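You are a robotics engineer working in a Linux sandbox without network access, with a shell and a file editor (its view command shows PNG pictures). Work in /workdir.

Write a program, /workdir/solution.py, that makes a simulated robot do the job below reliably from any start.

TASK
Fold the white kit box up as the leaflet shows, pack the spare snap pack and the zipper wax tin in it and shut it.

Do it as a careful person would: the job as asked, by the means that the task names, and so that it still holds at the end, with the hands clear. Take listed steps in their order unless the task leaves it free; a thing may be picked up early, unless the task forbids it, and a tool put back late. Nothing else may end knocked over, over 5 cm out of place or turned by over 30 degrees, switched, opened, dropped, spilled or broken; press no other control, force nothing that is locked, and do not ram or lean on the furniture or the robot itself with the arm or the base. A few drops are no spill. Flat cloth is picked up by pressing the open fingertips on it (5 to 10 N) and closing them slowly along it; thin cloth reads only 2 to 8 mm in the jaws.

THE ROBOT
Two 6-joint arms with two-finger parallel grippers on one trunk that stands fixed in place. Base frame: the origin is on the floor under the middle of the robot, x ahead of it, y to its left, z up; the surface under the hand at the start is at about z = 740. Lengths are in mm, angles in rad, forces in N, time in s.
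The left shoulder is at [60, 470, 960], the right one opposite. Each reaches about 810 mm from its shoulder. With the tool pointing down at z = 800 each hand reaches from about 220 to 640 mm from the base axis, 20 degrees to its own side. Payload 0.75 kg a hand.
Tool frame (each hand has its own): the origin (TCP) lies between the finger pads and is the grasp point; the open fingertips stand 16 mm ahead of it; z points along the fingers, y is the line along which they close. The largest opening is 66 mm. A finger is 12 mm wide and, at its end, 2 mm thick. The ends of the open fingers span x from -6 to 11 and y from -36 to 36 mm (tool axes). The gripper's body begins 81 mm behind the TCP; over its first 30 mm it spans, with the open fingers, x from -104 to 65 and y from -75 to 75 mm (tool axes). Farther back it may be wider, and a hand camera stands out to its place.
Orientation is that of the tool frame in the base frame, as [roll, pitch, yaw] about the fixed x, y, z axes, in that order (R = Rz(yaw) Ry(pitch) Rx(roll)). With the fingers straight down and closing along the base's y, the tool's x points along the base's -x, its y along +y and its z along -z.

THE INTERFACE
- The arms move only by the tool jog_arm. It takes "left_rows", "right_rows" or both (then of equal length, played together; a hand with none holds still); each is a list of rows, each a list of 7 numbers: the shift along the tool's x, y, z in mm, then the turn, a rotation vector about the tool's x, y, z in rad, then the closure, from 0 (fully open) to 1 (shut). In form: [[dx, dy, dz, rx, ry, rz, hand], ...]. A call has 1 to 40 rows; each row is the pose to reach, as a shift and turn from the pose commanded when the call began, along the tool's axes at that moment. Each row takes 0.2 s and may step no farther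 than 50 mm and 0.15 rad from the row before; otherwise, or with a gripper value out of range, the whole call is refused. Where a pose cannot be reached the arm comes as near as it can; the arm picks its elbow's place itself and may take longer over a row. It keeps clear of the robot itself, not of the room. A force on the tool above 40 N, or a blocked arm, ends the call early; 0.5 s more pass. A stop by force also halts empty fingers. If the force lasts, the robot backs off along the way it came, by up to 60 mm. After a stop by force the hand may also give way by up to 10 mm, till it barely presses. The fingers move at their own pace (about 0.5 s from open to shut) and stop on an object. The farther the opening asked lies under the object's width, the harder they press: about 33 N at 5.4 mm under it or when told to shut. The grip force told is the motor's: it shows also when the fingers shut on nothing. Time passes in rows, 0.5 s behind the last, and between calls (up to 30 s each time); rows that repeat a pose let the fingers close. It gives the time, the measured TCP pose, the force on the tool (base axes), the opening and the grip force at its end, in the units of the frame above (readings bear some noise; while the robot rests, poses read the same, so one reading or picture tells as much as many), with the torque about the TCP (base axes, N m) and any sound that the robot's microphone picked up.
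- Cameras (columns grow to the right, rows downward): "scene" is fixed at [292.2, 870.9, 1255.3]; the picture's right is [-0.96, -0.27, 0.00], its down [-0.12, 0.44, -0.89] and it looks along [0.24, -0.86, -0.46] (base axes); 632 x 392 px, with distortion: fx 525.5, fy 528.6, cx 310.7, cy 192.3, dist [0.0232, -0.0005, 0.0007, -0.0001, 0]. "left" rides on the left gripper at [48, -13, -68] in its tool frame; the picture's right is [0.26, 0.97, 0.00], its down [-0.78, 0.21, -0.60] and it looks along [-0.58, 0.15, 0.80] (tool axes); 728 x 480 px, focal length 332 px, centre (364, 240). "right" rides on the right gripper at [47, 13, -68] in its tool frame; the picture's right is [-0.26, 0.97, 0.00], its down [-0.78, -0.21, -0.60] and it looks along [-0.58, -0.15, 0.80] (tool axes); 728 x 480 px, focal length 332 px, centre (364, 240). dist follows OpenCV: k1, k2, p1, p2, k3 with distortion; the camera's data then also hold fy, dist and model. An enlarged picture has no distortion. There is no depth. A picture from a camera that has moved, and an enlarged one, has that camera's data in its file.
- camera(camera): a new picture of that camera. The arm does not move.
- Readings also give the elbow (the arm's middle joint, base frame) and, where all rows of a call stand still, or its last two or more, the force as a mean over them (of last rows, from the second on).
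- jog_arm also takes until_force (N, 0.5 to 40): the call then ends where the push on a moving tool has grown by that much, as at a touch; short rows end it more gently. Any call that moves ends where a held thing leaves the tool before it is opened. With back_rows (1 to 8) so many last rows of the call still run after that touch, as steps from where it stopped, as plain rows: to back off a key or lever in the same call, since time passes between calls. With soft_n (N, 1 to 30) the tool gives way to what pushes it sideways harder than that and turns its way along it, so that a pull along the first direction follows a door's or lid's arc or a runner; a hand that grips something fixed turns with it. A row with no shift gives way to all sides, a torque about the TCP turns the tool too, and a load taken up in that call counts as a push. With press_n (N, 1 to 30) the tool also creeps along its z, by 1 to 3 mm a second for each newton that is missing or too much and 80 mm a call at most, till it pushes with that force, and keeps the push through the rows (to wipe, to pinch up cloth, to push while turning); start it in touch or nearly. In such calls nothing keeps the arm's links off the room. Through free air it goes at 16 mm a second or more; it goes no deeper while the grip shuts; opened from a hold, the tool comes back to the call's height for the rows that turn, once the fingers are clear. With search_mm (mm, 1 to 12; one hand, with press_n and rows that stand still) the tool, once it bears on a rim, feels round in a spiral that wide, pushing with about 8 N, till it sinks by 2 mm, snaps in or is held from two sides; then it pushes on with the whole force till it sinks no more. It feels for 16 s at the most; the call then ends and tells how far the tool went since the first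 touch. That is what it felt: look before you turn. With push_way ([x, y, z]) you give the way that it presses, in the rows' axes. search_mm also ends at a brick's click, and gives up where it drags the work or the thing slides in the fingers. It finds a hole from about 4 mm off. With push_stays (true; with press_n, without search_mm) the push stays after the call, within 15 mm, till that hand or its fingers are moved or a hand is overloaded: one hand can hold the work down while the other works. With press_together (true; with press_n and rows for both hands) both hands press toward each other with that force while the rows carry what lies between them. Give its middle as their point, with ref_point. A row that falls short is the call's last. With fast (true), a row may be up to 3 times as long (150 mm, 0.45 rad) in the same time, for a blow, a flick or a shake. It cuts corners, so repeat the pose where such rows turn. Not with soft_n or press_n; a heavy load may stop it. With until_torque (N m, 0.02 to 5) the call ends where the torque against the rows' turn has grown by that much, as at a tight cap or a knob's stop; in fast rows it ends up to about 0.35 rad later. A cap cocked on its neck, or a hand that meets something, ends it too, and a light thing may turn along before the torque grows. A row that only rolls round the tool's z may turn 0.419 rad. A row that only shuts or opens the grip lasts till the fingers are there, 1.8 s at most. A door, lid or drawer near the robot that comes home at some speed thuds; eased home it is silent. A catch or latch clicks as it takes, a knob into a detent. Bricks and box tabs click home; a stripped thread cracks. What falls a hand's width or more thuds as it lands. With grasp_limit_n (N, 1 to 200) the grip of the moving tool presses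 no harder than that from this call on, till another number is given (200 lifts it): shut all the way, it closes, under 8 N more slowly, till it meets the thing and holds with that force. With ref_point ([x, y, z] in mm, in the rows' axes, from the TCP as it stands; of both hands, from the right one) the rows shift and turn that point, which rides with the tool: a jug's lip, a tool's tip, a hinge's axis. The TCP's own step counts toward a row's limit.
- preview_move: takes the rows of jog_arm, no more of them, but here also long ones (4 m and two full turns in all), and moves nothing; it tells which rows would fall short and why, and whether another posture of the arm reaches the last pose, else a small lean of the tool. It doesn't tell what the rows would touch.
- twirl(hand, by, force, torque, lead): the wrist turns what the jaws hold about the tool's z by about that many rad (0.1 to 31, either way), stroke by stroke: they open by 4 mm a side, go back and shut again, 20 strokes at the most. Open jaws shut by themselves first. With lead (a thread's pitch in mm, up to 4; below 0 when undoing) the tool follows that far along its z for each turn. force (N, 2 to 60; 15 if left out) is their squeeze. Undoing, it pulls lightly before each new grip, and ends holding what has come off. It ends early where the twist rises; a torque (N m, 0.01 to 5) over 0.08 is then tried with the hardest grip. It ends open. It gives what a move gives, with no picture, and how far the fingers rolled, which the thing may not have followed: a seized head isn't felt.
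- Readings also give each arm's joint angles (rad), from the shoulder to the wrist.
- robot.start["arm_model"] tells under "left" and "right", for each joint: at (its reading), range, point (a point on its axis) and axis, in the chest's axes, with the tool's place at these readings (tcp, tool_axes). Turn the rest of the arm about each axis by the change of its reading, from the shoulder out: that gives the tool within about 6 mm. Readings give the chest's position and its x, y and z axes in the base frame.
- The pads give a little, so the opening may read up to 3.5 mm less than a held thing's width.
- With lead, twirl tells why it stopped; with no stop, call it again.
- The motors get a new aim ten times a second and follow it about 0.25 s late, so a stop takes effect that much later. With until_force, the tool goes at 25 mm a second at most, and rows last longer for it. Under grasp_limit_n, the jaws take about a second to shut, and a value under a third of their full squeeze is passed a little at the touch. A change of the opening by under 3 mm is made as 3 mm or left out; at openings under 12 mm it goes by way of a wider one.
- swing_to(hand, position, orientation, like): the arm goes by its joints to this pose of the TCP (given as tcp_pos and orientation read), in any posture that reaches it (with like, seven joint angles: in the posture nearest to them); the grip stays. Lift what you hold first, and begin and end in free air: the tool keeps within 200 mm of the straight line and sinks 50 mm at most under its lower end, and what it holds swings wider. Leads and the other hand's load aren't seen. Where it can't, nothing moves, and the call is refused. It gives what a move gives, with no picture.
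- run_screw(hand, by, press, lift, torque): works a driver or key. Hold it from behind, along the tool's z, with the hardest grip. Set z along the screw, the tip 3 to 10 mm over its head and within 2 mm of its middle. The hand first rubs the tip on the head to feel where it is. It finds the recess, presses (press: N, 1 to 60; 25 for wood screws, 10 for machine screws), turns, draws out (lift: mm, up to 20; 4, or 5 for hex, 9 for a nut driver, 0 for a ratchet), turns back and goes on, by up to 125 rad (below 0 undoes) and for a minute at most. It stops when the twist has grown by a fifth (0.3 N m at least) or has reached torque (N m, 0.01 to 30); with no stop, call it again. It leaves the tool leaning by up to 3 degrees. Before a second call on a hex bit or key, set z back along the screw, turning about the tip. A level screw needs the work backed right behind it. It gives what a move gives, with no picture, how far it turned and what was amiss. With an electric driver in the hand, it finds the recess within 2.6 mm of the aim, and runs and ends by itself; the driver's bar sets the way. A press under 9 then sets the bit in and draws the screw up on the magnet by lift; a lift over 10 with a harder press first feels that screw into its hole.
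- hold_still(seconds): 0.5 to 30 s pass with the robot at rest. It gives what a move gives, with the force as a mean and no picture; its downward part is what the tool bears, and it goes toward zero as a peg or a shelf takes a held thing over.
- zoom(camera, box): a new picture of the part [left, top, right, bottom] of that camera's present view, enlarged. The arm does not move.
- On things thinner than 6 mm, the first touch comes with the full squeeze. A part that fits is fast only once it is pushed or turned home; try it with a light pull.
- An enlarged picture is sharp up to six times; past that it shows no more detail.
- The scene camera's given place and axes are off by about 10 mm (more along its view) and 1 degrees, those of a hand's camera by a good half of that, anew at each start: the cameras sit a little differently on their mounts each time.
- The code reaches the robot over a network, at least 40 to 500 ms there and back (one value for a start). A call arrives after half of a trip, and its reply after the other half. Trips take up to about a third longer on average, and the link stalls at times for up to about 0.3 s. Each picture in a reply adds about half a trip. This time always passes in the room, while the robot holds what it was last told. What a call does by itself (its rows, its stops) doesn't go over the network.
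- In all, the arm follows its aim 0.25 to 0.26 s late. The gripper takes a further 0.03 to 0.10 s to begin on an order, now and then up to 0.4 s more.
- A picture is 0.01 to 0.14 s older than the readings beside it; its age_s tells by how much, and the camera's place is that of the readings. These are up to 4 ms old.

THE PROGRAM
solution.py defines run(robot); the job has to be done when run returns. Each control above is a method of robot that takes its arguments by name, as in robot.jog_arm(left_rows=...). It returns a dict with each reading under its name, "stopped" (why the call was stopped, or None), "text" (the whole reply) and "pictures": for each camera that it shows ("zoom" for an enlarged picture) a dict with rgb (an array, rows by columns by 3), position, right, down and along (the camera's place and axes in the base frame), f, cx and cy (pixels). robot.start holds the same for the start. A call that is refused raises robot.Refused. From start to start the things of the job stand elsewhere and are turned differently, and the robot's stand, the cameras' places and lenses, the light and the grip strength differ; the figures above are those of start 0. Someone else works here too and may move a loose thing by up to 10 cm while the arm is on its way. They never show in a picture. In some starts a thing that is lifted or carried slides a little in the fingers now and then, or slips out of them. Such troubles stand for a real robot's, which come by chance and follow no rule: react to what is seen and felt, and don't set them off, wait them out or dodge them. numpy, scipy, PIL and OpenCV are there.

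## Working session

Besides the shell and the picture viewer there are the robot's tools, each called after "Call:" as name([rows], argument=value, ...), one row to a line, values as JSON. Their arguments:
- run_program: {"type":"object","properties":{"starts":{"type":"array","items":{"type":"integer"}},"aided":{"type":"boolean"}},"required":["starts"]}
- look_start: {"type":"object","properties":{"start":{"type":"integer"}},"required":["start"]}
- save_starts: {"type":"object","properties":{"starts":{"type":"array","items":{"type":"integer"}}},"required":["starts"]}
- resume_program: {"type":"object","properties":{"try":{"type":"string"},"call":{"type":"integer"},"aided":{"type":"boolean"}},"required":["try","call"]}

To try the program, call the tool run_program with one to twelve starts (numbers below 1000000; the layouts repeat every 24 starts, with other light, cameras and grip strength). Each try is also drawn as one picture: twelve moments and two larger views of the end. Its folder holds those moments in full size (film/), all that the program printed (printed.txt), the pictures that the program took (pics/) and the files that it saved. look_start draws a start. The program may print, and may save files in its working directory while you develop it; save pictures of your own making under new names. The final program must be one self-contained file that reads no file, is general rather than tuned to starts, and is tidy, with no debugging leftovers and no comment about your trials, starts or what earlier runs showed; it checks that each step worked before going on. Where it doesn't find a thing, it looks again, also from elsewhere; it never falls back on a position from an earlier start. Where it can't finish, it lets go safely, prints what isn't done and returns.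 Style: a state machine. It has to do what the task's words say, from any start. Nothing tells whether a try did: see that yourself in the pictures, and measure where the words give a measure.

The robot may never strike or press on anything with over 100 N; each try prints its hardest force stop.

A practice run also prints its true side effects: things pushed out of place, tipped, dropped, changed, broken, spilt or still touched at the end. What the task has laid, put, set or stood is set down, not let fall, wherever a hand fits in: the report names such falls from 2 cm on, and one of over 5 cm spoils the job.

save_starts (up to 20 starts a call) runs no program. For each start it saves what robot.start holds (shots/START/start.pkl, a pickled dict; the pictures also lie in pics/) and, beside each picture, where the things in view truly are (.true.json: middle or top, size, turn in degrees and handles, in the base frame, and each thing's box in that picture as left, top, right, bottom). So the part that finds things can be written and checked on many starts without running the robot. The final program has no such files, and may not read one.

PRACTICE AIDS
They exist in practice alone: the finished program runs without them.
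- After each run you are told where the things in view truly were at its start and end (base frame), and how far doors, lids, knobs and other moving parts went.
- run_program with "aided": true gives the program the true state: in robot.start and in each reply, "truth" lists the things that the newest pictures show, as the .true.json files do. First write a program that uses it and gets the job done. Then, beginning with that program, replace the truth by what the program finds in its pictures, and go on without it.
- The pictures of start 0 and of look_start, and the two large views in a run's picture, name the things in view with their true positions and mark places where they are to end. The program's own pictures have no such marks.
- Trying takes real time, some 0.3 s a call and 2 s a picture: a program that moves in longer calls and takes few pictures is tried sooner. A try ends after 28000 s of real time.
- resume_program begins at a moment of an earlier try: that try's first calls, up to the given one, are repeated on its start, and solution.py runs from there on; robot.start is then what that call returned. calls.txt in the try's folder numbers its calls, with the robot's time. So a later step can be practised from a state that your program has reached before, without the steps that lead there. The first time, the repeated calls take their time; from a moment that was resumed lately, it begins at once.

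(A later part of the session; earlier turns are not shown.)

```bash
cd /workdir && cat src/rig.py
```

```text
from things import *
# ---8<---
# ---------------------------------------------------------------- moving and looking

HOLD, SLIDE = 13.0, 10.0
# How a lid that has been let go may stand: shut, ajar with its flap inside, or sprung open.
SHUT = {"back": 88, "lid": 93, "flap": 87}
LID_STATES = [SHUT, {"back": 87, "lid": 78, "flap": 95}, {"back": 49, "lid": 46, "flap": 60}, {"back": 45, "lid": 20, "flap": 60}]
# How a front wall that has been rolled may stand: sprung back, or upright.
ROLL_STATES = [{"front": front, "top": 35, "inner": inner} for front in (35, 50) for inner in (55, 75)]
ROLL_STATES.append({"front": 90, "top": 85, "inner": 95})
PARKED = {hand: Step(holding(pointing(-e * 65, 74, 0), TIP * Z, [330, e * 220, 980]), OPEN) for hand, e in zip(HANDS, (1, -1))}


class Rig(Arms):
    """The two arms and the cameras, with what is known of the table and the box."""

    def __init__(self, robot):
        super().__init__(robot)
        self.scene = View(robot.start["pictures"]["scene"], "scene")
        self.calibration = Calibration(self.scene)
        self.box, self.room = Box.at(450, 0, 0), None
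        self.unsure, self.doubted = [], None
        self.items = kit()

    @property
    def obstacles(self):
        return np.vstack([np.empty((0, 3))] + [item.points() for item in self.items if item.T is not None])

    # -- looking

    def picture(self, camera):
        picture = self.take(self.robot.camera(camera=camera))["pictures"][camera]
        view = View(picture, camera, self[camera].q if camera in HANDS else None)
        view.eye = self.calibration.eye(view)
        return view

    def close_up(self, points, margin=25):
        """An enlarged picture of the points from the scene camera."""
        self.scene.eye = self.calibration.eye(self.scene)
        pixels = self.scene.project(points)
        low, high = pixels.min(0) - margin, pixels.max(0) + margin
        frame = np.r_[low, high].clip(0, np.tile(self.scene.size, 2))
        view = View(self.take(self.robot.zoom(camera="scene", box=[int(c) for c in frame]))["pictures"]["zoom"], "scene")
        view.eye = self.calibration.eye(view)
        return view

    def viewpoints(self, hand, count):
        """Poses that show the flat blank to a hand's camera from very different postures of the arm."""
        poses, other = [], Sweep(OTHER[hand], [self[OTHER[hand]].step])
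        for far in (220, 300, 380, 460):
            for u, v, turn, pitch, roll in itertools.product(
                    (-40, 40), (-50, 50, 130), (-60, -30, 0, 30, 60), (55, 70, 85), (0, 60, -60, 110, -110)):
                target = self.box.point(u, v)
                R = pointing(heading_of(target - SHOULDER[hand]) + turn, pitch, roll)
                step = Step(holding(R, apply(MOUNT[hand], far * Z), target), OPEN)
                if (R @ MOUNT[hand][:3, 2])[2] < -0.6 and tip_of(step.T)[2] > TABLE + 95 and self[hand].spare(step.T) > 0.12:
                    if self.roomy(hand, step, 38) and other.leaves(step) > 38:
                        poses.append((joints(hand, step.T), step))
            if far >= 300 and len(poses) > 40:
                break
        chosen = [min(poses, key=lambda p: np.linalg.norm(p[0] - self[hand].q))]
        while len(chosen) < count:
            chosen.append(max(poses, key=lambda p: min(np.linalg.norm((p[0] - c[0]) * [3, 2, 2, 1, 1, 0.5]) for c in chosen)))
        return [step for _, step in min(itertools.permutations(chosen), key=lambda order: np.abs(np.diff(
            [self[hand].q, *(q for q, _ in order), self[hand].q], axis=0)).max(1).sum())]

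    def fit_blank(self, view, box, mm):
        doubt = spread(view.eye[:3, 3] - box.T[:3, 3], 10, 0.04) + np.diag([15, 15, 0.1, 0.001, 0.001, 0.05]) ** 2
        return Fit([view], box, doubt, mm=mm)

    def calibrate(self):
        """Finds the flat blank and the table, and with the blank as a target the errors of the arms and the cameras."""
        self.park(*HANDS)
        calibration, views = self.calibration, [self.picture(camera) for camera in ("scene", *HANDS)]
        guesses = [guess for view in views for guess in search_box(view, self.box, 400, 180)[:2]]
        fit, guess = max(((self.fit_blank(views[0], guess, 30), guess) for guess in guesses), key=lambda pair: pair[0].count)
        if fit.share < 0.5:
            raise Stuck("the flat box is not to be seen")
        calibration.fits = [fit]
        self.box = calibration.solve(guess)
        self.room = Room([self.picture("scene")], self.box)
        first = self.fit_blank(self.close_up(self.box.corners()), self.box, 10)
        calibration.fits = [first]
        for hand in HANDS:
            views = []
            for step in self.viewpoints(hand, 4):
                self.travel(**{hand: step})
                views.append(self.picture(hand))
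                fit = self.fit_blank(views[-1], self.box, 50)
                if fit.share > 0.7 and fit.count > 90:
                    calibration.fits.append(fit)
                    self.box = calibration.solve(self.box)
            calibration.fingers[hand] = fit_fingers(views, self[hand].gap)[:2]
            self.park(hand)
        again = self.close_up(self.box.corners())
        again.eye = first.views[0].eye @ inv(first.views[0].told) @ again.told
        if Fit([again], first.box, np.eye(6) * 1e-8, mm=2).share < max(0.45, 0.7 * first.share):
            raise Stuck("the box was moved while the cameras were being set up")
        self.box = calibration.solve(self.box)
        for hand in HANDS:
            self[hand].offset = calibration.offsets(hand)[0]
        views = [self.picture(camera) for camera in ("scene", *HANDS)] + [copy.copy(fit.views[0]) for fit in calibration.fits[1:]]
        for view in views:
            view.eye = calibration.eye(view)
        self.room = Room(views, self.box)

    def spot(self, item, views):
        """Looks for a thing to pack, first where it was last seen."""
        fits = [item.fit(view, item.T, 6) for view in views if item.T is not None]
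        if max((share for share, _ in fits), default=0) < 0.75:
            fits += [item.locate(view, place) for view in views for place in item.blobs(view, self.room)]
        share, T = max(fits, default=(0, None), key=lambda fit: fit[0])
        item.seen = share > 0.5
        if item.seen:
            item.T = T

    def lookouts(self, target):
        """Poses from which a hand's camera looks down on a point of the table."""
        for hand in sorted(HANDS, key=lambda hand: np.linalg.norm(target - SHOULDER[hand])):
            for turn, pitch in itertools.product((0, 30, -30), (100, 90, 80, 70)):
                R = pointing(heading_of(target - SHOULDER[hand]) + turn, pitch, 0)
                step = self.above(hand, Step(holding(R, apply(MOUNT[hand], [0, -50, 300]), target), OPEN))
                if self.allowed(hand, [step]):
                    yield hand, step

    def look_around(self, last):
        """Views from the hands' cameras: of where something was last seen, and then of the whole table."""
        for target in last + [self.table_point(depth, across) for depth in (120, 270) for across in (-300, 0, 300)]:
            for hand, step in itertools.islice(self.lookouts(target), 1):
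                self.travel(**{hand: step})
                view = self.picture(hand)
                self.park(hand)
                yield view

    def search(self, item):
        for view in self.look_around([] if item.T is None else [item.T[:3, 3]]):
            self.spot(item, [view])
            if item.seen:
                return
        raise Stuck(f"the {item.name} is not to be seen")

    def table_point(self, depth, across):
        """The point of the table that lies so far in from its edge and so far to the robot's left."""
        inward = self.room.inward
        left, ahead = np.array([-inward[1], inward[0]]), (self.room.edge + depth) * inward
        return lift(ahead + left * (across - ahead[1] / left[1]), TABLE)

    def views(self):
        return [self.close_up(np.vstack([self.box.corners(), self.box.point(0, 0, 110)]))] + [self.picture(hand) for hand in HANDS]

    def follow(self):
        """Finds the box near where it should be, and how far the creases are bent that have been worked on."""
        views = self.views()
        others = [self.box.bent(angles) for angles in LID_STATES * ("lid" in self.unsure) + ROLL_STATES * ("inner" in self.unsure)]
        fit = track(views, [self.box] + others, self.unsure)
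        if fit.share > 0.45:
            self.box, self.unsure = fit.box.level(), []
            return views[1:]
        return None

    def look(self):
        """Finds the box, wherever it has got to, and the things to pack."""
        scene = self.picture("scene")
        elsewhere = itertools.chain([scene], self.look_around([self.box.T[:3, 3]]))
        expected = self.box
        while not (views := self.follow()):
            self.box = expected
            if not (view := next(elsewhere, None)):
                self.unsure = [crease for crease, angle in self.box.angles.items() if angle or crease in self.unsure]
                raise Stuck("the box is not to be seen")
            self.box = find_again([view] + [self.picture(hand) for hand in HANDS], expected).box.level()
        self.spot_items([scene] + views)

    def confirm(self):
        """Makes sure that nobody has moved the box while the hands were on their way. A doubt that proved idle is not raised again."""
        if self.doubted and self.box.apart(self.doubted) < 8:
            return
        fit = Fit([self.close_up(self.box.corners())], self.box, ON_TABLE, mm=8)
        if fit.expected > 80 and (fit.share < 0.36 or fit.box.apart(self.box) > 12):
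            self.doubted = self.box
            raise Stuck("the box seems to have been moved")

    def spot_items(self, views):
        for item in self.items:
            self.spot(item, views)

    # -- moving through free air

    def roomy(self, hand, step, margin=8):
        """Whether the hand keeps off the table, the robot's stand, its own shoulder and what stands behind the box."""
        points = apply(step.T, hand_shape(hand, 6 * round(step.gap / 6))[0][:88])
        if points[32:, 2].min() < TABLE + margin or ((points[:, 0] < STAND[0]) & (points[:, 2] < STAND[1])).any():
            return False
        if np.linalg.norm((points - SHOULDER[hand])[:, :2], axis=1).min() < ROUND_SHOULDER:
            return False
        if self.room is None:
            return True
        if points[:, 2].min() < TABLE - 2:
            tips, roots = points[:32].reshape(2, 4, 4, 3).swapaxes(0, 1)[:2]
            fingers = np.linspace(tips, roots, 25)
            if self.room.depth(fingers[fingers[..., 2] < TABLE + 1]).max() > -6:
                return False
        return self.room.depth(points).max() < self.room.back - margin and clearance(hand, step, self.obstacles) > margin

    def allowed(self, hand, steps):
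        return all(self[hand].spare(step.T) > 0 and self.roomy(hand, step) for step in steps)

    def passable(self, hand, way):
        """Whether the hand can come down to the way, go along it without its wrist flipping round, and rise from its end."""
        return (self.allowed(hand, way) and widest_turn(hand, way) < math.pi
                and self.allowed(hand, [self.above(hand, way[0]), self.above(hand, way[-1])]))

    def above(self, hand, step, height=None):
        """The same pose, high enough to pass over the box."""
        height = height or max(self.box.corners()[:, 2].max(), TABLE + 25) + 25
        return step.shifted(Z * max(0, height - hand_points(hand, step)[:, 2].min()))

    def route(self, hand, start, goal, straight, height=None):
        """A way over the box that turns the wrist evenly in its joints; straight keeps the fingertips on a line."""
        a, b = joints(hand, start.T), joints(hand, goal.T)
        steps = []
        for t in np.linspace(0, 1, math.ceil(np.abs(b - a).max() / 0.1) + 2)[1:-1]:
            step = Step(forward(hand, a + (b - a) * t), goal.gap)
            shift = straight * (tip_of(blend(start.T, goal.T, t)) - tip_of(step.T))
            steps.append(self.above(hand, step.shifted(shift), height))
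        return steps + [goal]

    def best_route(self, hand, goal, others):
        """The way to the goal that leaves the most room to the other arm at its given steps, and that room."""
        start, taken = self[hand].step, Sweep(OTHER[hand], others)

        def room(way):
            faults = 20 * (widest_turn(hand, [start] + way) > 0.3) + sum(not self.allowed(hand, [step]) for step in way[:-1])
            return min(25, *map(taken.leaves, way)) - 50 * (faults > 0) - faults
        best = (-np.inf, None)
        for straight in (1, 0.5, 0, None):
            way = (self.route(hand, start, goal, straight) if straight is not None else
                   self.route(hand, start, PARKED[hand], 0) + self.route(hand, PARKED[hand], goal, 0))
            best = max(best, (room(way), way), key=lambda option: option[0])
            if best[0] >= 25:
                break
        return best

    def travel(self, **goals):
        """Takes the hands to the goals, together if they have the room, else one after the other."""
        plans = {}
        for first in goals:
            second = OTHER[first]
            room, way = self.best_route(first, goals[first], [self[second].step])
            if second not in goals:
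                plans[room] = [{first: way}]
                continue
            more, last = self.best_route(second, goals[second], [self[first].step] + way)
            if min(room, more) > 15:
                plans = {room: [{first: way, second: last}]}
                break
            more, last = self.best_route(second, goals[second], [goals[first]])
            plans[min(room, more)] = [{first: way}, {second: last}]
        for ways in plans[max(plans)]:
            count = max(map(len, ways.values()))
            if not self.move(230, True, **{hand: way + way[-1:] * (count - len(way)) for hand, way in ways.items()}):
                raise Stuck("an arm was stopped on its way")

    def rise(self, *hands):
        self.move(120, True, **{hand: [self.above(hand, self[hand].step.shifted(Z))] for hand in hands})

    def park(self, *hands):
        self.rise(*hands)
        self.travel(**{hand: PARKED[hand] for hand in hands})

    def approach(self, **goals):
        """Goes over the box to the goals and down to them."""
        self.rise(*goals)
        self.travel(**{hand: self.above(hand, goal) for hand, goal in goals.items()})
        if not any(self[hand].push.any() for hand in HANDS):
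            self.confirm()
        if not self.place(100, **{hand: [goal] for hand, goal in goals.items()}):
            raise Stuck("a hand met something on its way down")

    # -- pressing on the card

    def press(self, force=HOLD, **steps):
        self.approach(**{hand: step.shifted(10 * Z) for hand, step in steps.items()})
        self.move(30, **{hand: [step, Step(step.T, step.gap, -force * Z)] for hand, step in steps.items()})

    def release(self, *hands):
        self.move(40, **{hand: [self[hand].step.shifted(0 * Z), self[hand].step.shifted(10 * Z)] for hand in hands})

    def holder(self, hand, spots, taken):
        """The best way for a hand to press on one of the spots, which are given best first."""
        options = []
        for (k, spot), turn, pitch, roll in itertools.product(
                enumerate(spots), (0, -30, 30, -60, 60), (85, 75, 66, 58, 50, 42, 34), (0, 90, -90, 180)):
            options.append((k * 3 + (85 - pitch) / 4 + abs(turn) / 30, spot, turn, pitch, roll))
        best = (-np.inf, None)
        for _, spot, turn, pitch, roll in sorted(options, key=lambda option: option[0]):
            if self.room.depth(spot) < 15:
                continue
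            step = fingertip(pointing(heading_of(spot - SHOULDER[hand]) + turn, pitch, roll), spot)
            if self.allowed(hand, [step, step.shifted(90 * Z)]):
                room = taken.leaves(step)
                if room > best[0]:
                    best = (room, step)
                if room > 12:
                    break
        if best[0] < 6:
            raise Stuck("no room for the holding hand")
        return best[1]

    # -- sliding the box over the table

    def kept_on_table(self, box):
        """The box, shifted so that it keeps off the back of the table and the things on it, and does not tip over its edge."""
        corners, inward = box.corners(), lift(self.room.inward)
        shift = min(0, self.room.back - 3 - self.room.depth(corners).max())
        shift = max(shift, 35 - self.room.depth(box.point(0, 45)),
                    (STAND[0] - 3 - corners[corners[:, 2] > TABLE + 30, 0].min(initial=1e3)) / inward[0])
        box = Box(pose(p=inward * shift) @ box.T, box.angles)
        low = card_points(box)
        low = low[low[:, 2] < TABLE + THICKNESS + 4]
        for item in self.items:
            if item.T is not None and not item.packed:
                away = np.cross(Z, inward) * np.sign(np.cross(Z, inward) @ (box.T[:3, 3] - item.T[:3, 3]))
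                ahead, aside = (low - item.T[:3, 3]) @ away, (low - item.T[:3, 3]) @ inward
                near = np.abs(aside) < 55
                shift = away * (np.sqrt(55 ** 2 - aside[near] ** 2) - ahead[near]).max(initial=0)
                box, low = Box(pose(p=shift) @ box.T, box.angles), low + shift
        return box

    def slide_path(self, goal):
        pivot = pose(p=45 * Y)
        a, b = self.box.T @ pivot, goal.T @ pivot
        count = math.ceil(max(np.linalg.norm(a[:3, 3] - b[:3, 3]) / 25, np.linalg.norm(offset(a, b)[3:]) / 0.15))
        path = [self.box]
        for t in np.linspace(0, 1, count + 1)[1:]:
            T = pose(blend(a, b, t)[:3, :3], blend(a, b, min(1, 1.6 * t))[:3, 3])
            path.append(self.kept_on_table(Box(T @ inv(pivot), self.box.angles)))
        return path

    def sliders(self, path):
        """Ways for both hands to keep a fingertip on the card while it follows the path; None if there are none."""
        probes = [path[k] for k in sorted({round(t) for t in np.linspace(0, len(path) - 1, 4)})]
        walls = [standing(box) for box in probes]
        spots = self.box.flat_spots()

        def steps(hand, boxes, spot, pitch, roll):
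            points = [box.point(*spot, 2 * HALF_CARD) for box in boxes]
            return [fingertip(pointing(heading_of(p - SHOULDER[hand]), pitch, roll), p) for p in points]

        def options(hand):
            for spot in spots:
                if min(self.room.depth(box.point(*spot)) for box in path) < 30:
                    continue
                for roll in (0, 90, -90, 180):
                    for pitch in (82, 72, 62, 52):
                        way = steps(hand, probes, spot, pitch, roll)
                        if self.allowed(hand, way) and all(clearance(hand, *pair) > 6 for pair in zip(way, walls)):
                            yield way, (spot, pitch, roll)
                            break

        def worth(pair):
            (_, (a, pitch_a, _)), (_, (b, pitch_b, _)) = pair
            return min(math.dist(a, b), 320) + min(pitch_a, pitch_b)
        for (left, one), (right, two) in sorted(itertools.product(*map(options, HANDS)), key=worth, reverse=True):
            if math.dist(one[0], two[0]) > (170 if len(path) > 4 else 90) and all(
                    Sweep("left", [a]).leaves(b) > 18 for a, b in zip(left[::-1], right[::-1])):
                left, right = steps("left", path, *one), steps("right", path, *two)
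                if all(Sweep("left", [a]).leaves(b) > 12 and a.T[1, 3] > b.T[1, 3] - 30 for a, b in zip(left, right)):
                    return {"left": left, "right": right}
        return None

    def puller(self, goal):
        """A path on which one fingertip draws the card by its middle to a place behind the goal, and that hand's way."""
        shift = goal.point(0, 45) + 45 * lift(self.room.inward) - self.box.point(0, 45)
        path = self.slide_path(Box(pose(p=shift) @ self.box.T, goal.angles))
        points = [box.point(0, 45, 2 * HALF_CARD) for box in path]
        hand = min(HANDS, key=lambda hand: np.linalg.norm(points[0] - SHOULDER[hand]))
        ways = ([fingertip(pointing(heading_of(point - SHOULDER[hand]), pitch, roll), point) for point in points]
                for pitch in (82, 72, 62) for roll in (0, 90, -90))
        way = max((list(itertools.takewhile(lambda step: self.allowed(hand, [step]), way)) for way in ways), key=len)
        if len(way) < 3:
            raise Stuck("the hands cannot reach the box together")
        return path[:len(way)], {hand: way}

    def slide(self, goal):
        """One stroke with a fingertip of each hand on the card. The card lags, so the stroke goes a little past the goal."""
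        path = self.slide_path(goal)
        path.append(Box(blend(path[-2].T, path[-1].T, 1.3), goal.angles))
        while not (ways := self.sliders(path)) and len(path) > 2:
            path = path[:max(2, len(path) * 2 // 3)]
        if not ways:
            path, ways = self.puller(goal)
        self.press(SLIDE, **{hand: way[0] for hand, way in ways.items()})
        self.move(60, **{hand: [Step(step.T, 0.0, -SLIDE * Z) for step in way[1:]] for hand, way in ways.items()})
        self.release(*ways)
        self.box = path[-1]
        self.park(*ways)
```

```bash
cd /workdir && cat src/ops.py; cat src/things.py; cat src/space.py
```

```text
from job import *
from dev import extra
import pickle,time,os
np.set_printoptions(precision=1,suppress=True,linewidth=200)
import builtins,sys
if 'mock' not in sys.argv[0] and os.path.exists('solution.py') and os.getcwd()!='/workdir':
    _P=builtins.print;_L=open('log.txt','w',buffering=1);builtins.print=lambda *a,**k:_P(*a,file=_L)
NAMES={'front':'front wall','top':'wall top','inner':'inner wall','back':'back wall','lid':'lid','flap':'lid flap'}
for s,n in ((-1,'left'),(1,'right')):
    NAMES['side',s]=n+' side';NAMES['wing',s]=n+' lid wing';NAMES['ear',s,-1]=n+' front ear';NAMES['ear',s,1]=n+' back ear'
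def short(k): return k if isinstance(k,str) else k[0][0]+''.join('-+'[x>0] for x in k[1:])
def packv(v):
    d={k:x for k,x in v.__dict__.items() if k not in('smooth','hidden','shade','rgb','pallor')};d['png']=cv2.imencode('.png',v.rgb)[1];return d
def unpackv(d):
    v=View(dict(rgb=cv2.imdecode(d['png'],1),f=d['focus'][0],fy=d['focus'][1],cx=d['centre'][0],cy=d['centre'][1],position=d['told'][:3,3],right=d['told'][:3,0],down=d['told'][:3,1],along=d['told'][:3,2]),d['camera'],d['tool']);v.eye=d['eye'];return v
def fmt(A): return ' '.join(f'{short(k)}={v:.0f}' for k,v in A.items() if abs(v)>.9 and not(k[0] in('side','ear') and A.get('inner',0)>80 and abs(v-91)<3.5))
class Ops(Job):
    truth=None;t=0;n=0;mock=False;cheat=True;stop=None;cap=1100
    def take(s,r):
        super().take(r)
        if s.truth is None: s.truth={};s.n=-1
        s.t=r.get('time_s',s.t);s.n+=1
        if s.n>s.cap: raise GiveUp('cap')
        for t in r.get('truth') or []:
            k=t['name'].replace('white kit box ','');o=s.truth.get(k)
            if o and 'centre' in t and k in('white kit box','spare snap pack','zipper wax tin') and (math.dist(o['centre'],t['centre'])>25 or t['tilt']>6 and t['tilt']>o['tilt']+3): print('  ~',s.n,k,o['centre'],'->',t['centre'],'tilt',t['tilt']) if k!='white kit box' or not s.__dict__.get('moving') else 0
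            s.truth[k]=t
        e=[l for l in extra(r) if l.strip()] if 'text' in r else []
        if e and 'time_s' in r and len(r.get('pictures') or [])<2: print('  !',s.n,[l[:160] for l in e])
        return r
    def true_angles(s): return {k:float(s.truth[n]['now']) for k,n in NAMES.items() if n in s.truth}
    def true_error(s):
        t=s.truth.get('white kit box')
        return f"tilt {t['tilt']} true-est {np.r_[np.array(t['centre'][:2])-s.box.T[:2,3],(t['yaw']-s.box.yaw+90)%180-90]}" if t else ''
    def views(s):
        s.last=super().views();return s.last
    def follow(s):
        if s.mock: s.unsure=[];return [1]
        before,creases=s.box,list(s.unsure)
        import rig;t0=rig.track;got=[]
        rig.track=lambda *a:(got.append(t0(*a)),got[0])[1]
        r=super().follow();rig.track=t0;A=s.true_angles()
        o='est: '+' '.join(f'{short(k)}={v:.0f}' for k,v in got[0].box.angles.items() if k in creases or abs(v-A.get(k,v))>9)+f' fit {got[0].share:.2f}'
        print(f'look #{s.n} t={s.t:.0f}',fmt(A),o,'moved',offset(s.box.T,before.T)[[0,1,5]]/[1,1,RAD],s.true_error())
        pickle.dump(dict(views=[packv(v) for v in s.last],creases=creases,before=before,box=s.box,true=A,truth=s.truth.get('white kit box'),hands={h:s[h].step for h in HANDS},items=[it.T for it in s.items],n=s.n),open('looks.pkl','ab'))
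        return r
    def spot_items(s,views):
        if s.mock:
            for it in s.items:
                t=s.truth[it.name];it.seen=True
                if it.T is None: it.T=pose(rot(Z*t['yaw']*RAD),[*t['centre'][:2],TABLE])
            return
        super().spot_items(views)
        print('    items',*[None if not it.seen else (np.array(s.truth[it.name]['centre'][:2])-it.T[:2,3]).round() if it.name in s.truth else it.T[:2,3].round() for it in s.items])
    def confirm(s):
        if s.mock: return
        import rig;F=rig.Fit;got=[]
        rig.Fit=lambda *a,**k:(got.append(F(*a,**k)),got[0])[1]
        try: super().confirm()
        finally:
            rig.Fit=F
            for f in got: print('    confirm',f.expected,round(f.share,2),offset(f.box.T,s.box.T)[[0,1,5]]/[1,1,RAD])
    def probe(s,hand,step=None):
        if s.mock or not s.truth: print('    probe gap',s[hand].gap,'F',s[hand].force,'err',None if step is None else s[hand].tip-tip_of(step.T));return
        F=s[hand].force;s.picture('scene');print('    probe',fmt(s.true_angles()),s.true_error(),'gap',s[hand].gap,'F',F,'err',None if step is None else s[hand].tip-tip_of(step.T))
    def aim_at(s,hand,item):
        if s.mock: return True
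        T=item.T;r=super().aim_at(hand,item);print('    aim',r,None if item.T is None else offset(item.T,T)[[0,1,5]]/[1,1,RAD]);return r
    def attempt(s,what):
        print('#--',what,s.attempts[what]+1,'call',s.n);super().attempt(what)
    def press(b,force=HOLD,**steps):
        if len(steps)==1:
            for h,st in steps.items(): print('  holder',h,apply(inv(b.box.T),tip_of(st.T))[:2].round(),'pitch',round(math.asin(-st.T[2,2])/RAD))
        super().press(force,**steps)
    def carry(b,goal):
        print('#carry',goal.T[:2,3].round(),round(goal.yaw));b.moving=1;super().carry(goal);print('#c->',b.box.T[:2,3].round(),round(b.box.yaw))
    def slide(b,goal):
        print('#slide',goal.T[:2,3].round(),round(goal.yaw));b.moving=1;super().slide(goal);print('#s->',b.box.T[:2,3].round(),round(b.box.yaw))
    def arrange(b,*a):
        r=super().arrange(*a);b.moving=0;return r
    def fetch(s,item,places):
        print('#fetch',item.name)
        if s.mock: w=s.plan_fetch(item,places)[1][1:]
        super().fetch(item,places)
        if s.mock: item.T=pose(p=tip_of(w[-1].T)-tip_of(w[0].T))@item.T
    def transfer(s,item,places):
        super().transfer(item,places);print('#shifted',item.name,item.T[:2,3].round())
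    def puller(s,goal):
        r=super().puller(goal);print('#single',r[0][-1].T[:2,3].round());return r
    def search(s,item):
        print('#search',item.name);super().search(item)
    def roll_front(s):
        r=super().roll_front();s.clicks+=2*s.mock;return r
    def flap_inside(s):
        if s.mock: return True
        r=super().flap_inside();print('    flap inside',r,fmt(s.true_angles()));return r
    def calibrate(s):
        super().calibrate();print('misfits',s.calibration.misfits,'room',round(heading_of(s.room.inward),1),round(s.room.edge),round(s.room.back))
    def save(s,tag):
        if s.mock: return
        d={k:v for k,v in s.__dict__.items() if k not in('robot','reply','last')};c=d['calibration']=copy.copy(s.calibration);c.fits=[]
        v=d['scene']=copy.copy(s.scene);v.rgb=v.smooth=v.hidden=v.shade=v.pallor=None
        pickle.dump(d,open(f'state_{s.n}.pkl','wb'));print('#== state',tag,'call',s.n)
    @classmethod
    def load(c,robot,path):
        s=c.__new__(c);s.__dict__.update(pickle.load(open(path,'rb')));s.robot=robot;s.reply=robot.start
        for it in s.items: it.seen=getattr(it,'seen',it.T is not None);it.put=getattr(it,'put',it.packed)
        s.__dict__={'doubted':None,'unsure':[],'held':None,'misses':Counter()}|s.__dict__
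        return s
def _saving(name):
    def state(s):
        if name==s.stop: return 'done'
        s.save(name);return getattr(Job,name)(s)
    setattr(Ops,name,state)
for _n in 'sides ears front roll lock wings flap back pack lower tuck shut'.split(): _saving(_n)
def go(robot,path=None,state='survey',**k):
    b=Ops.load(robot,path) if path else Ops(robot);b.__dict__.update(k)
    b.state=state
    try: b.run();print('END done')
    except (Stuck,GiveUp) as e: print('END',e)
    return b
def auto(robot,cands,**k):
    """cands: (run,call,state); picks the one whose arms match the start"""
    def d(c):
        a=pickle.load(open(f'/workdir/runs/{c[0]}/state_{c[1]}.pkl','rb'))
        return abs(a['t']-robot.start['time_s'])
    c=min(cands,key=d);print('resume',c,d(c));return go(robot,f'/workdir/runs/{c[0]}/state_{c[1]}.pkl',c[2],**k)
from room import *
# ---8<---
# ---------------------------------------------------------------- the things to pack

THICKNESS = 18.0


class Item:
    """A flat thing to pack. tint weighs a picture's log colours so that its own colour comes to more than 1."""

    def __init__(self, name, length, width, tint, across):
        self.name, self.width, self.tint, self.across = name, width, np.array(tint), across
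        self.round = length == width
        turns = np.arange(20) * math.pi / 10
        outline = np.column_stack([np.cos(turns), np.sin(turns)]) if self.round else block((-1, 1), (-1, 1))
        self.corners = np.vstack([lift(outline * [length / 2, width / 2], z) for z in (0, THICKNESS)])
        self.T = None
        self.seen = self.put = self.packed = False

    def points(self):
        return np.vstack([apply(self.T, self.corners * [scale, scale, 1]) for scale in (1, 0.5)])

    def grasps(self):
        """Poses of the tool in the thing's frame, each with the turns that the thing may then have in the box."""
        for lean, turn in itertools.product((0, 10, -10, 20, -20, 30, -30), range(0, 360, 30 if self.round else 180)):
            yield holding(pointing(turn, 90 + lean, 0), [2.5, 0, TIP], Z * (4 + abs(lean) / 10)), (-turn, 180 - turn)

    def blobs(self, view, room):
        """Places on the table where the view has a patch of the thing's colour that is not too large for it."""
        mask = (np.log(view.smooth + 8) @ self.tint > 1).astype("u1")
        _, _, stats, centres = cv2.connectedComponentsWithStats(cv2.morphologyEx(mask, cv2.MORPH_CLOSE, np.ones((3, 3))))
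        for area, centre in zip(stats[1:, cv2.CC_STAT_AREA], centres[1:]):
            ray = view.eye[:3, :3] @ np.r_[(centre - view.centre) / view.focus, 1]
            far = (TABLE + THICKNESS / 2 - view.eye[2, 3]) / min(ray[2], -1e-6)
            point = view.eye[:3, 3] + far * ray
            if 120 < area * (far / view.focus[0]) ** 2 < 7000 and 0 < room.depth(point) < room.back + 150 and abs(point[1]) < 750:
                yield point[:2]

    def fit(self, view, T, mm=14):
        """The pose near T at which the thing's outline suits the view best, and the share of the outline that is seen."""
        ring = apply(T, lift([(55 * math.cos(a), 55 * math.sin(a)) for a in np.arange(0, 6.28, 0.1)]))
        colours, seen = view.colours(ring[None])
        if seen.sum() < 10:
            return 0.0, T
        unlike = np.log(view.smooth + 8) - np.log(np.median(colours[seen], 0) + 8)
        shade = np.tanh(1.5 * np.linalg.norm(unlike - 0.75 * unlike.mean(-1, keepdims=True), axis=-1))
        shade[(view.hidden > 0) & (np.log(view.smooth + 8) @ self.tint < 0.7) & (view.camera in HANDS)] = np.nan
        scale = view.focus[0] / np.linalg.norm(T[:3, 3] - view.eye[:3, 3])
        prior, gone = np.diag([15, 15, 0.1, 0.001, 0.001, 0.001 if self.round else 0.5]) ** 2, np.zeros(6)
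        for reach in [max(3, scale * mm * k) for k in (1, 0.7, 0.5, 0.3, 0.2, 0.15, 0.15)]:
            corners = apply(T, self.corners)
            rim = corners[cv2.convexHull(view.project(corners).astype("f4"), returnPoints=False)[:, 0]]
            pieces = [(a + (b - a) * t, unit(b - a)) for a, b in zip(rim, np.roll(rim, -1, 0))
                      for t in np.linspace(0, 1, math.ceil(np.linalg.norm(b - a) / 4) + 2)[1:-1]]
            points, along = map(np.array, zip(*pieces))
            _, found, off, worth = find_edges(view, shade, points, along, points - corners.mean(0), reach)
            J = np.hstack([worth, np.cross(points - T[:3, 3], worth)])
            step, _ = robust_step(J[found], off[found], reach, np.linalg.inv(prior), gone)
            T, gone = nudged(T, step), gone + step
        return (found & (np.abs(off) < max(1, 1.5 * scale))).mean() / max(0.7, view.holds(view.project(points)).mean()), T

    def locate(self, view, place, height=0.0):
        """Fits the thing near a place, however it is turned."""
        away, best = unit(place - view.eye[:2, 3]), (0.0, None)
        for farther, turn in itertools.product((0, 16), [0] if self.round else range(0, 180, 30)):
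            T = pose(rot(Z * turn * RAD), [*(place + farther * away), TABLE + height])
            best = max(best, self.fit(view, T), key=lambda fit: fit[0])
            if best[0] > 0.9:
                break
        return best


def kit():
    return [Item("spare snap pack", 68, 46, (-2.2, 0, 2.2), -31), Item("zipper wax tin", 50, 50, (0, 1.4, -1.4), 38)]
from calib import *
from scipy.spatial import ConvexHull
import functools, itertools
# ---8<---
# ---------------------------------------------------------------- the hands' shape and the room they need

STAND = (188.0, 842.0)
ROUND_SHOULDER = 132.0


def block(*spans):
    return np.array(list(itertools.product(*spans)), float)


def thinned(points, cell):
    return points[np.unique(np.round(points / cell), axis=0, return_index=True)[1]]


@functools.cache
def hand_shape(hand, gap):
    """A hand as convex parts, in its tool frame: points on their surface, and the planes of each."""
    finger = np.vstack([block(x, y, [TIP - depth]) for depth, x, y in (
        (0, (-3, 8), (0, 2)), (62, (-26, 30), (4.5, 26)), (72, (-26, 30), (5, 27.5)), (97, (-18, 22), (6, 27.5)))])
    eye = MOUNT[hand][1, 3]
    parts = [(finger + Y * gap / 2) * [1, s, 1] for s in (-1, 1)] + [
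        block((-20, 22), (-75, 75), (-103, -75)), block((-35, 35), (-45, 45), (-104, -96)),
        block((40, 66), (eye - 13, eye + 13), (-90, -63)), block((-38, 25), (-28, 28), (-230, -104)),
        np.vstack([block((-108, -60), (-22, 22), (-135, -90)), block((-60, -20), (-12, 12), (-150, -125))])]
    points, planes = [], []
    for part in parts:
        hull = ConvexHull(part)
        planes.append(np.unique(hull.equations.round(4), axis=0).astype("f4"))
        for a, b, c in part[hull.simplices]:
            n = int(max(map(np.linalg.norm, (b - a, c - a, c - b))) / 8) + 1
            points += [a + (b - a) * i / n + (c - a) * j / n for i in range(n + 1) for j in range(n + 1 - i)]
    return np.vstack(parts + [thinned(np.array(points), 10)]), planes


def hand_points(hand, step):
    return apply(step.T, hand_shape(hand, 6 * round(step.gap / 6))[0])


def clearance(hand, step, points):
    """About how far the points are from the hand, up to 40 mm."""
    T = inv(step.T).astype("f4")
    x, y, z = points = T[:3, :3] @ points.T.astype("f4") + T[:3, 3:]
    points = points[:, (np.abs(x + 20) < 130) & (np.abs(y) < 115) & (np.abs(z + 105) < 165)]
    parts = hand_shape(hand, 6 * round(step.gap / 6))[1]
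    return float(min((planes[:, :3] @ points + planes[:, 3:]).max(0).min(initial=40) for planes in parts))


def arm_line(hand, step):
    """Points on the middle line of the forearm and the wrist."""
    _, points, T = chain(hand, joints(hand, step.T))
    return np.vstack([np.linspace(points[2], points[4], 10), np.linspace(points[4], apply(T, -110 * Z), 4)])


class Sweep:
    """The room that an arm passes through, and other points for the other arm to keep away from."""

    def __init__(self, hand, steps, *others):
        self.hand = OTHER[hand]
        steps = steps[:1] + between({hand: steps}, 20, 0.2)[hand]
        self.points = np.vstack([thinned(np.vstack([hand_points(hand, step) for step in steps]), 9), *others])
        self.line = thinned(np.vstack([arm_line(hand, step) for step in steps]), 15)

    def leaves(self, step):
        """The room that is left to the other arm at a step."""
        apart = np.linalg.norm(arm_line(self.hand, step)[:, None] - self.line, axis=-1).min()
        return min(apart - 100, clearance(self.hand, step, self.points))


def panel_points(name):
    corners, lengths, along, _ = SIDES[name]
    rim = [corner + t * d for corner, length, t in zip(corners, lengths, along) for d in np.arange(0, length, 5)]
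    face = grid(*(np.arange(low + 5, high, 10) for low, high in zip(corners.min(0), corners.max(0))), 0).reshape(-1, 3)
    return np.vstack([lift(rim), face[within(name, face)]])


PANEL_POINTS = {name: panel_points(name) for name in PANELS}


def card_points(box, without=()):
    return np.vstack([apply(T, PANEL_POINTS[name]) for name, T in box.frames().items() if name not in without])


def standing(box, without=()):
    """Points on the parts of the box that rise from the table."""
    points = card_points(box, without)
    return points[points[:, 2] > TABLE + 8]


def pointing(heading, pitch, roll):
    """The tool's axes when it points along the heading, pitch degrees downward; at roll 0 its camera is underneath."""
    return rot(Z * heading * RAD) @ rot(Y * (90 + pitch) * RAD) @ rot(Z * roll * RAD)


def holding(R, local, point):
    """The pose with axes R that brings a point of the tool to a point in the room."""
    return pose(R, np.asarray(point, float) - R @ np.asarray(local, float))


def fingertip(R, point):
    """The shut fingers, resting with their lowest corner at the point's height."""
    low = (block((-3, 8), (-2, 2), [0]) @ R.T)
    return Step(holding(R, TIP * Z + R.T @ low[low[:, 2] < low[:, 2].min() + 0.6].mean(0), point), 0.0)


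def blade(R, point, behind, gap=OPEN):
    """The open hand with the tip of one finger at the point: the one that lies toward behind."""
    return Step(holding(R, [2.5, math.copysign(gap / 2 + 1, R[:, 1] @ behind), TIP], point), gap)


def heading_of(vector):
    return math.atan2(vector[1], vector[0]) / RAD
```

```bash
cd /workdir && cat src/craft.py
```

```text
from rig import *
from collections import Counter
# ---8<---
# ---------------------------------------------------------------- folding

WALL = 55.0
LID_END = 244.9
SET = 0.6
FRONT_EARS = [("ear", s, -1) for s in (1, -1)]
ROLLED = {"front": 90, "top": 85, "inner": 95, ("side", 1): 90, ("side", -1): 90} | dict.fromkeys(FRONT_EARS, 90)
SWINGS = (0, 10, -10, 20, -20, 30, -30)
# Where the upper and the lower fingertip go to roll the front wall: how far in from its foot, and how high.
ROLL = [(-96, 40, -97.2, 38.4), (-75, 68, -76.2, 66.4), (-53, 88, -81, 48), (-25, 101, -59, 52), (-1, 104, -36, 54), (19, 100, -18, 51),
        (35, 88, -13, 46), (45, 73, -11, 40), (48, 57, -9, 27), (46, 42, -6, 15), (39, 28, -4.5, 13), (29, 18, -4.5, 13), (17, 13, -4, 13)]
# The same for a wall that has been rolled before and has sprung back into a hook.
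ROLL_AGAIN = [(-52, 76, -92, 21), (-14, 84, -54, 29), (13, 90, -25, 36), (34, 88, -8, 42), (42, 72, -4, 38), (44, 57, -4, 27),
              (42, 42, -4, 16)] + ROLL[-3:]


# For a finger that turns a panel up: the panel's length, where along its crease it may be taken, and where it is pushed.
REACH = {"side": (WALL, (-80, 50), (43, -10)), "front": (116, (-74, 74), (43, 0)), "wing": (47.3, (184, 214), (35, 196)),
         "flap": (45.8, (-61, 61), (34, -30)), "back": (178.2, (-76, 76), (165, 0))}
# Where the box may lie for a step: how deep on the table, how turned against the edge, and how far to the left.
STATIONS = {"side": ((52, 46, 58, 40), (-90, -95, -85), (50, 20, 80)),
            "front": ((56, 50, 64, 44), (-8, -12, -4), (20, 0, 50, -20, 80)),
            "roll": ((60, 75, 50), (-8, -12, -4), (20, 0, 50, -20, 80)),
            "wing": ((180, 186, 174), (90, 95, 85), (0, 30, -30, 60)),
            "flap": ((122, 116, 104, 92), (20, 16, 12), (-50, -20, -80, 10)),
            "back": ((116, 122, 104, 92, 80), (20, 16, 12, 8), (-50, -20, -80, 10)),
            "lid": ((120, 100, 150), (10, 20, 0, -15), (0, -40, 40, 80))}
# How much farther out and how much lower a finger goes under a panel's edge after it has missed it.
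RETRIES = [(0, 0), (-2, 5), (-5, 9), (3, 5)]
ALONG_EDGE = (0, 50, -50, 100, -100, 150, -150, 200, -200, 250, -250)


def holding_spots(name):
    """Where a finger may hold the card down while the panel is turned up, the best places first."""
    if name == "flap":
        return [(u, v) for v in (168, 156) for u in (35, 50, 20)]
    if kind(name) == "wing":
        return [(-name[1] * u, v) for u in (10, 30, 50) for v in (160, 148)]
    if kind(name) == "side":
        return [(-name[1] * u, v) for u in (22, 0) for v in (12, -12, 35)]
    spots = itertools.product((-45, -22, 0, 22, 45), (-35, -12, 12, 35))
    return sorted(spots, key=lambda spot: (name == "front") * abs(spot[1] - 25) + 0.2 * math.hypot(*spot))


def ramp(x, *pairs):
    return float(np.interp(x, *zip(*pairs)))


class Crease:
    """A level crease. Points are given from a place on it: so far out from it, and so high above it."""

    def __init__(self, box, name, along=0.0):
        parent, point, axis, _ = PANELS[name]
        T = box.frames()[parent]
        self.axis = T[:3, :2] @ axis
        self.out = np.cross(Z, self.axis)
        self.along = T[:3, :2] @ np.abs(axis)
        self.centre = apply(T, lift(point)) + along * self.along

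    def at(self, out, height, along=0.0):
        return self.centre + out * self.out + height * Z + along * self.along

    def around(self, radius, angle, behind=2.5, along=0.0):
        """A point behind the panel when that stands at the angle."""
        cosine, sine = math.cos(angle * RAD), math.sin(angle * RAD)
        return self.at(radius * cosine + behind * sine, radius * sine - behind * cosine, along)

    def facing(self, pitch, swing, flip):
        """The tool's axes with the fingers' faces along the crease, pointing down across it and by swing along it."""
        return pointing(heading_of(-self.out), pitch, flip) @ rot(Y * swing * RAD)

    def hand(self):
        """The hand on whose side the panel lies."""
        return "left" if self.out[1] > 0 else "right"


class Folder(Rig):
    """Folds the creases of the box, one hand holding it down while the other works."""

    def __init__(self, robot):
        super().__init__(robot)
        self.misses = Counter()

    # -- placing the box for a step

    def station(self, depth, turn, across=0.0):
        """The box with its middle so deep on the table, turned against the edge, and so far to the left."""
        middle = self.table_point(depth, across)[:2]
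        return self.kept_on_table(Box.at(*middle, heading_of(self.room.inward) + turn, self.box.angles))

    def stations(self, depths, turns, acrosses):
        """All such places, the first of each list first. For a table that stands askew, mirrored and other ones follow."""
        skew = heading_of(self.room.inward)
        others = sorted(range(0, 360, 12), key=lambda turn: abs(wrap((skew + turn - self.box.yaw) * RAD)))
        more_turns = [*turns, *(180 - turn for turn in turns), *others]
        for lists in (depths, turns, acrosses), (depths[:3], more_turns, np.add(ALONG_EDGE, 3 * skew)):
            for picks in sorted(itertools.product(*map(enumerate, lists)), key=lambda picks: sum(k for k, _ in picks)):
                yield self.station(*(value for _, value in picks))

    def walled(self):
        return max(self.box.angles["side", s] for s in (-1, 1)) > 60

    def leads_to(self, goal):
        """Whether the goal is another place than the box's, within a hand's reach, and nothing to pack lies between the two."""
        if self.box.apart(goal) < 10:
            return False
        path = self.slide_path(goal)
        if np.linalg.norm(np.diff([box.point(0, 45) for box in path], axis=0), axis=1).max() > 120:
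            return False
        return not self.walled() or self.imagine(goal, lambda rig: any(rig.drags(path[:-4:-1])))

    def imagine(self, box, plan):
        """What plan gives with the box lying so, or None if it finds no way."""
        trial = copy.copy(self)
        trial.box = box
        try:
            return plan(trial)
        except Stuck:
            return None

    def arrange(self, plan, *places):
        """Gives what plan makes of the box, after moving the box to one of the places if that is needed."""
        futile = []
        for _ in range(12):
            if found := self.imagine(self.box, plan):
                return found
            stations = (box for box in self.stations(*places) if all(box.apart(other) > 40 for other in futile))
            goal = next((box for box in stations if self.imagine(box, plan) and self.leads_to(box)), None)
            if goal is None:
                raise Crowded()
            before = self.box.apart(goal)
            if self.walled():
                self.carry(goal)
            else:
                self.slide(goal)
            self.look()
            if self.box.apart(goal) > max(40, before - 10):
                futile.append(goal)
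        raise Stuck("the box does not get to where the hands need it")

    def drags(self, path):
        """Ways to pinch a standing wall and take the box along the path, each with how good it is."""
        walls = [((s * 86.5, v), (1, 0), [("side", s)])
                 for v in (0, 25, -25) for s in (1, -1) if self.box.angles["side", s] > 60]
        if self.box.angles["inner"] > 80:
            walls = [((u, -63.3), (0, 1), carried_by("front") + FRONT_EARS) for u in (0, 35, -35)] + walls
        for (k, (spot, normal, names)), hand, tilt, flip in itertools.product(
                enumerate(walls), HANDS, (0, 15, -15, 30, -30), (90, -90)):
            grasp = holding(rot(lift(normal) * tilt * RAD) @ pointing(heading_of(normal), 90, flip), [2.5, 0, TIP], lift(spot, 27))
            way = [Step(box.T @ grasp, 0.0) for box in path]
            way = [Step(way[0].T, 44.0)] + way + [Step(way[-1].T, 30.0)]
            spare = min(self[hand].spare(step.T) for step in way)
            if widest_turn(hand, way) < 0.5 and self.passable(hand, way):
                if clearance(hand, way[0], standing(self.box, names)) > 4:
                    yield min(spare, 0.3) - abs(tilt) / 150 - k / 100, hand, way

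    def carry(self, goal):
        """Drags the box by a wall toward the goal, as far as one hand can take it."""
        path = self.slide_path(goal)
        while not (options := list(self.drags(path))):
            if len(path) <= 2:
                raise Stuck("no hand can take the box there")
            path = path[:max(2, len(path) * 3 // 4)]
        _, hand, way = max(options, key=lambda option: option[0])
        self.approach(**{hand: way[0]})
        self.pinch(hand)
        self.place(90, **{hand: [step.shifted(3 * Z) for step in way[1:-1]] + [way[-2].shifted(Z)]})
        self.box = Box(self[hand].now @ inv(way[0].T) @ self.box.T, self.box.angles).level()
        self.grip(hand, way[-1].gap)
        self.park(hand)

    # -- one hand holds, the other works

    def choose(self, hand, ways, walls, room=4):
        """The first of the ways, each given in parts, that the hand can go without touching the walls."""
        for parts in ways:
            way = sum(parts, [])
            if self.passable(hand, way) and all(clearance(hand, step, walls) > room for step in way):
                return parts
        raise Stuck(f"the {hand} hand finds no room")

    def helper(self, worker, spots, way, bends, height=2 * HALF_CARD):
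        """How the other hand can hold the box down, out of the way of the worker and of the panels as they move."""
        walls = np.vstack([standing(self.box.bent(angles)) for angles in [{}] + bends])
        taken = Sweep(worker, [self.above(worker, way[0])] + way + [self.above(worker, way[-1])], walls[walls[:, 2] > TABLE + height + 1])
        return {OTHER[worker]: self.holder(OTHER[worker], [self.box.point(u, v, height) for u, v in spots], taken)}

    def work(self, speed, hand, way):
        """Goes a way in touch with the card. A panel that slips from between the fingers is no reason to stop."""
        for skip in range(5):
            if self.move(speed, **{hand: way}):
                return
            if "left the tool" not in self.reply["text"]:
                break
            nearest = np.argmin([np.linalg.norm(tip_of(step.T) - self[hand].tip) for step in way])
            way = way[nearest + (skip > 0):] or way[-1:]
        raise Stuck("a finger was stopped")

    def pinch(self, hand):
        self.grip(hand, 0)
        if self[hand].gap < 0.9:
            raise Stuck("the fingers shut on nothing")

    def let_go(self, hand):
        """Lifts the working hand and then the holding one, and takes both out of view."""
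        self.rise(hand)
        self.release(OTHER[hand])
        self.park(hand)
        self.park(OTHER[hand])

    def scoops(self, crease, length, span, misses):
        """Places along a panel's edge where it overhangs the table, with points that lead a finger under it there."""
        out, down = RETRIES[misses % len(RETRIES)]
        entry = np.array([(38, 16), (12, -6), (1, -6), (-7, -3)]) + np.outer([0, 1, 1, 1], [out, -down])
        slope = self.room.inward @ crease.along[:2]
        for overhang in (22, 18, 15, 30):
            along = -(self.room.depth(crease.at(length - 6, 0)) + overhang) / math.copysign(max(abs(slope), 0.1), slope)
            if span[0] < along < span[1] and abs(slope) > 0.5:
                yield along, [crease.at(length + out, height, along) for out, height in entry]

    # -- turning a panel up with one finger

    def shovels(self, name, top):
        """Ways for a finger to get behind a panel, to turn it up to an angle, and to let it spring back."""
        crease, now = Crease(self.box, name), self.box.angles[name]
        length, span, (radius, middle) = REACH[kind(name)]
        starts = list(self.scoops(crease, length, span, self.misses[name])) if now < 25 else [(middle, [])]
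        angles = np.linspace(8 if now < 25 else now - 20, top, round(top / 7))
        paths = []
        for along, entry in starts:
            arc = [crease.around(ramp(angle, (30, length - 12), (60, radius)), angle,
                                 ramp(angle, (10, 4), (40, 2.5)), ramp(angle, (25, along), (70, middle))) for angle in angles]
            back = [point for point, angle in zip(arc, angles) if angle > min(SET * (top - 10) - 18, 70)][::-1]
            paths.append((entry or [arc[0] + 25 * crease.out], arc, back + [back[-1] + 25 * crease.out + 10 * Z]))
        for swing, pitch, parts, flip in itertools.product(SWINGS, (46, 54), paths, (90, -90)):
            finger = blade(crease.facing(pitch, swing, flip), np.zeros(3), crease.out)
            yield [[finger.shifted(point) for point in part] for part in parts]

    def plan_lift(self, name, top):
        hand = Crease(self.box, name).hand()
        parts = self.choose(hand, self.shovels(name, top), standing(self.box, carried_by(name) + FRONT_EARS * (name == "front")))
        bends = [{name: angle} for angle in np.linspace(0, top, 8)]
        swept = np.vstack([standing(self.box.bent(angles)) for angles in bends])
        if ((swept[:, 0] < STAND[0] - 12) & (swept[:, 2] > TABLE + 30) & (swept[:, 2] < STAND[1])).any():
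            raise Stuck("the card would meet the robot's stand")
        return hand, parts, self.helper(hand, holding_spots(name), sum(parts, []), bends)

    def turn_up(self, name, top, seconds, rest):
        """Bends a panel to an angle and keeps it there for a while, so that the crease sets at about rest."""
        hand, (entry, arc, back), holder = self.arrange(lambda rig: rig.plan_lift(name, top), *STATIONS[kind(name)])
        self.press(**holder)
        self.unsure = carried_by(name) if kind(name) == "side" else [name]
        self.approach(**{hand: entry[0]})
        self.work(30, hand, entry[1:] + arc[:1])
        self.work(60, hand, arc[1:])
        self.wait(seconds)
        self.probe(hand, arc[-1])
        self.move(80, True, **{hand: back})
        # A side that is bent so far forces its ears back against the front and the back wall.
        self.box = self.box.bent(dict.fromkeys(self.unsure, -18) | {name: rest})
        self.let_go(hand)

    # -- the ears

    def twists(self, ear, bends):
        """Ways to hold an ear by its faces, far enough from its crease for a finger to fit into the fold, and turn it."""
        _, s, w = ear
        for tilt, flip in itertools.product((0, 10, -10, 14, -14), (1, -1)):
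            grasp = holding(rot(Z * tilt * RAD) @ axes(-s * X, y=flip * Z), [2.5, 0, TIP], [s * 123.7, w * 101, 0])
            way = [Step(self.box.bent(angles).frames()[ear] @ grasp, 0.0) for angles in bends]
            yield [[Step(way[0].T, 42.0)] + way[1:]]

    def plan_ear(self, s, w):
        side, ear = ("side", s), ("ear", s, w)
        hand = Crease(self.box, side).hand()
        bends = [{ear: angle, side: ramp(angle, (0, self.box.angles[side]), (40, 85))}
                 for angle in np.linspace(max(self.box.angles[ear], -12), 168, 23)]
        way, = self.choose(hand, self.twists(ear, bends), standing(self.box, [side, ear]))
        return hand, way, self.helper(hand, [(-s * u, v) for u, v in ((60, 150), (100, 195), (60, 220))], way, [])

    def fold_ear(self, s, w):
        turns = [-90 + s * turn for turn in (8, 14, 2)]
        hand, way, holder = self.arrange(lambda rig: rig.plan_ear(s, w), (55, 45), turns, (40, 10, 70))
        self.press(**holder)
        self.unsure = [("ear", s, w), ("side", s)]
        self.approach(**{hand: way[0]})
        self.pinch(hand)
        self.work(90, hand, way[1:])
        self.wait(5)
        self.work(90, hand, way[:12:-1])
        self.grip(hand, 24)
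        self.box = self.box.bent({("ear", s, w): 92, ("side", s): 86})
        self.let_go(hand)

    # -- the front wall and its roll

    def curl(self):
        return self.box.angles["top"] + self.box.angles["inner"]

    def rolls(self):
        """Ways for one finger to roll the front wall's upper part in, while the other backs the wall."""
        crease, places = Crease(self.box, "front"), ROLL_AGAIN if self.curl() > 45 else ROLL
        for swing, flip in itertools.product(SWINGS, (90, -90)):
            yield [[blade(crease.facing(math.atan2(a - c, b - d) / RAD, swing, flip), crease.at(-a, b), -crease.out,
                          max(0, math.hypot(a - c, b - d) - 2)) for a, b, c, d in places]]

    def plan_roll(self):
        hand = Crease(self.box, "front").hand()
        way, = self.choose(hand, self.rolls(), standing(self.box, carried_by("front") + FRONT_EARS))
        bends = [{"front": 90, "top": angle} for angle in (0, 30, 60, 90, 120)]
        return hand, way, self.helper(hand, [(u, v) for v in (35, 45) for u in (10, -10, 30, -30)], way, bends)

    def roll_front(self):
        """Rolls the wall in and pinches it; rocking the hand then lifts the tabs over the floor and works them into it."""
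        hand, way, holder = self.arrange(lambda rig: rig.plan_roll(), *STATIONS["roll"])
        crease = Crease(self.box, "front")
        self.press(**holder)
        self.unsure = ["front", "top", "inner"]
        self.approach(**{hand: way[0]})
        self.work(45, hand, way[1:])
        self.pinch(hand)
        held, flat, self.clicks = self[hand].now, 0, 0
        rocking = [Step(turn_about(tip_of(held) + 9 * crease.out, crease.axis * turn * RAD) @ held, 0.0) for turn in (-9, 3)]
        for _ in range(7):
            self.work(30, hand, rocking)
            self.probe(hand)
            flat += 4 < self[hand].gap < 10
            if self.clicks >= 2 or flat == 3:
                break
        self.grip(hand, 30)
        self.box = self.box.bent(ROLLED)
        self.let_go(hand)

    def presser(self, spots, height):
        """A hand and a pose for it to press on one of the spots of the box from above."""
        for spot, pitch, hand, turn in itertools.product(spots, (90, 80, 70), HANDS, (90, -90, 0, 180)):
            point = self.box.point(*spot, height)
            lean = rot(np.cross(unit(point - SHOULDER[hand]), Z) * (90 - pitch) * RAD)
            step = fingertip(lean @ pointing(self.box.yaw + turn, 90, 0), point)
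            if self.allowed(hand, [step, step.shifted(50 * Z)]) and clearance(hand, step.shifted(8 * Z), standing(self.box)) > 4:
                return {hand: step}
        raise Stuck("no hand can press there")

    def lock_tabs(self, across):
        """Presses on the rolled wall, so that its tabs click into the floor."""
        goal = self.presser([(across, -62.5)], WALL + 3)
        self.press(14, **goal)
        self.wait(0.5)
        self.release(*goal)
        self.park(*goal)
```

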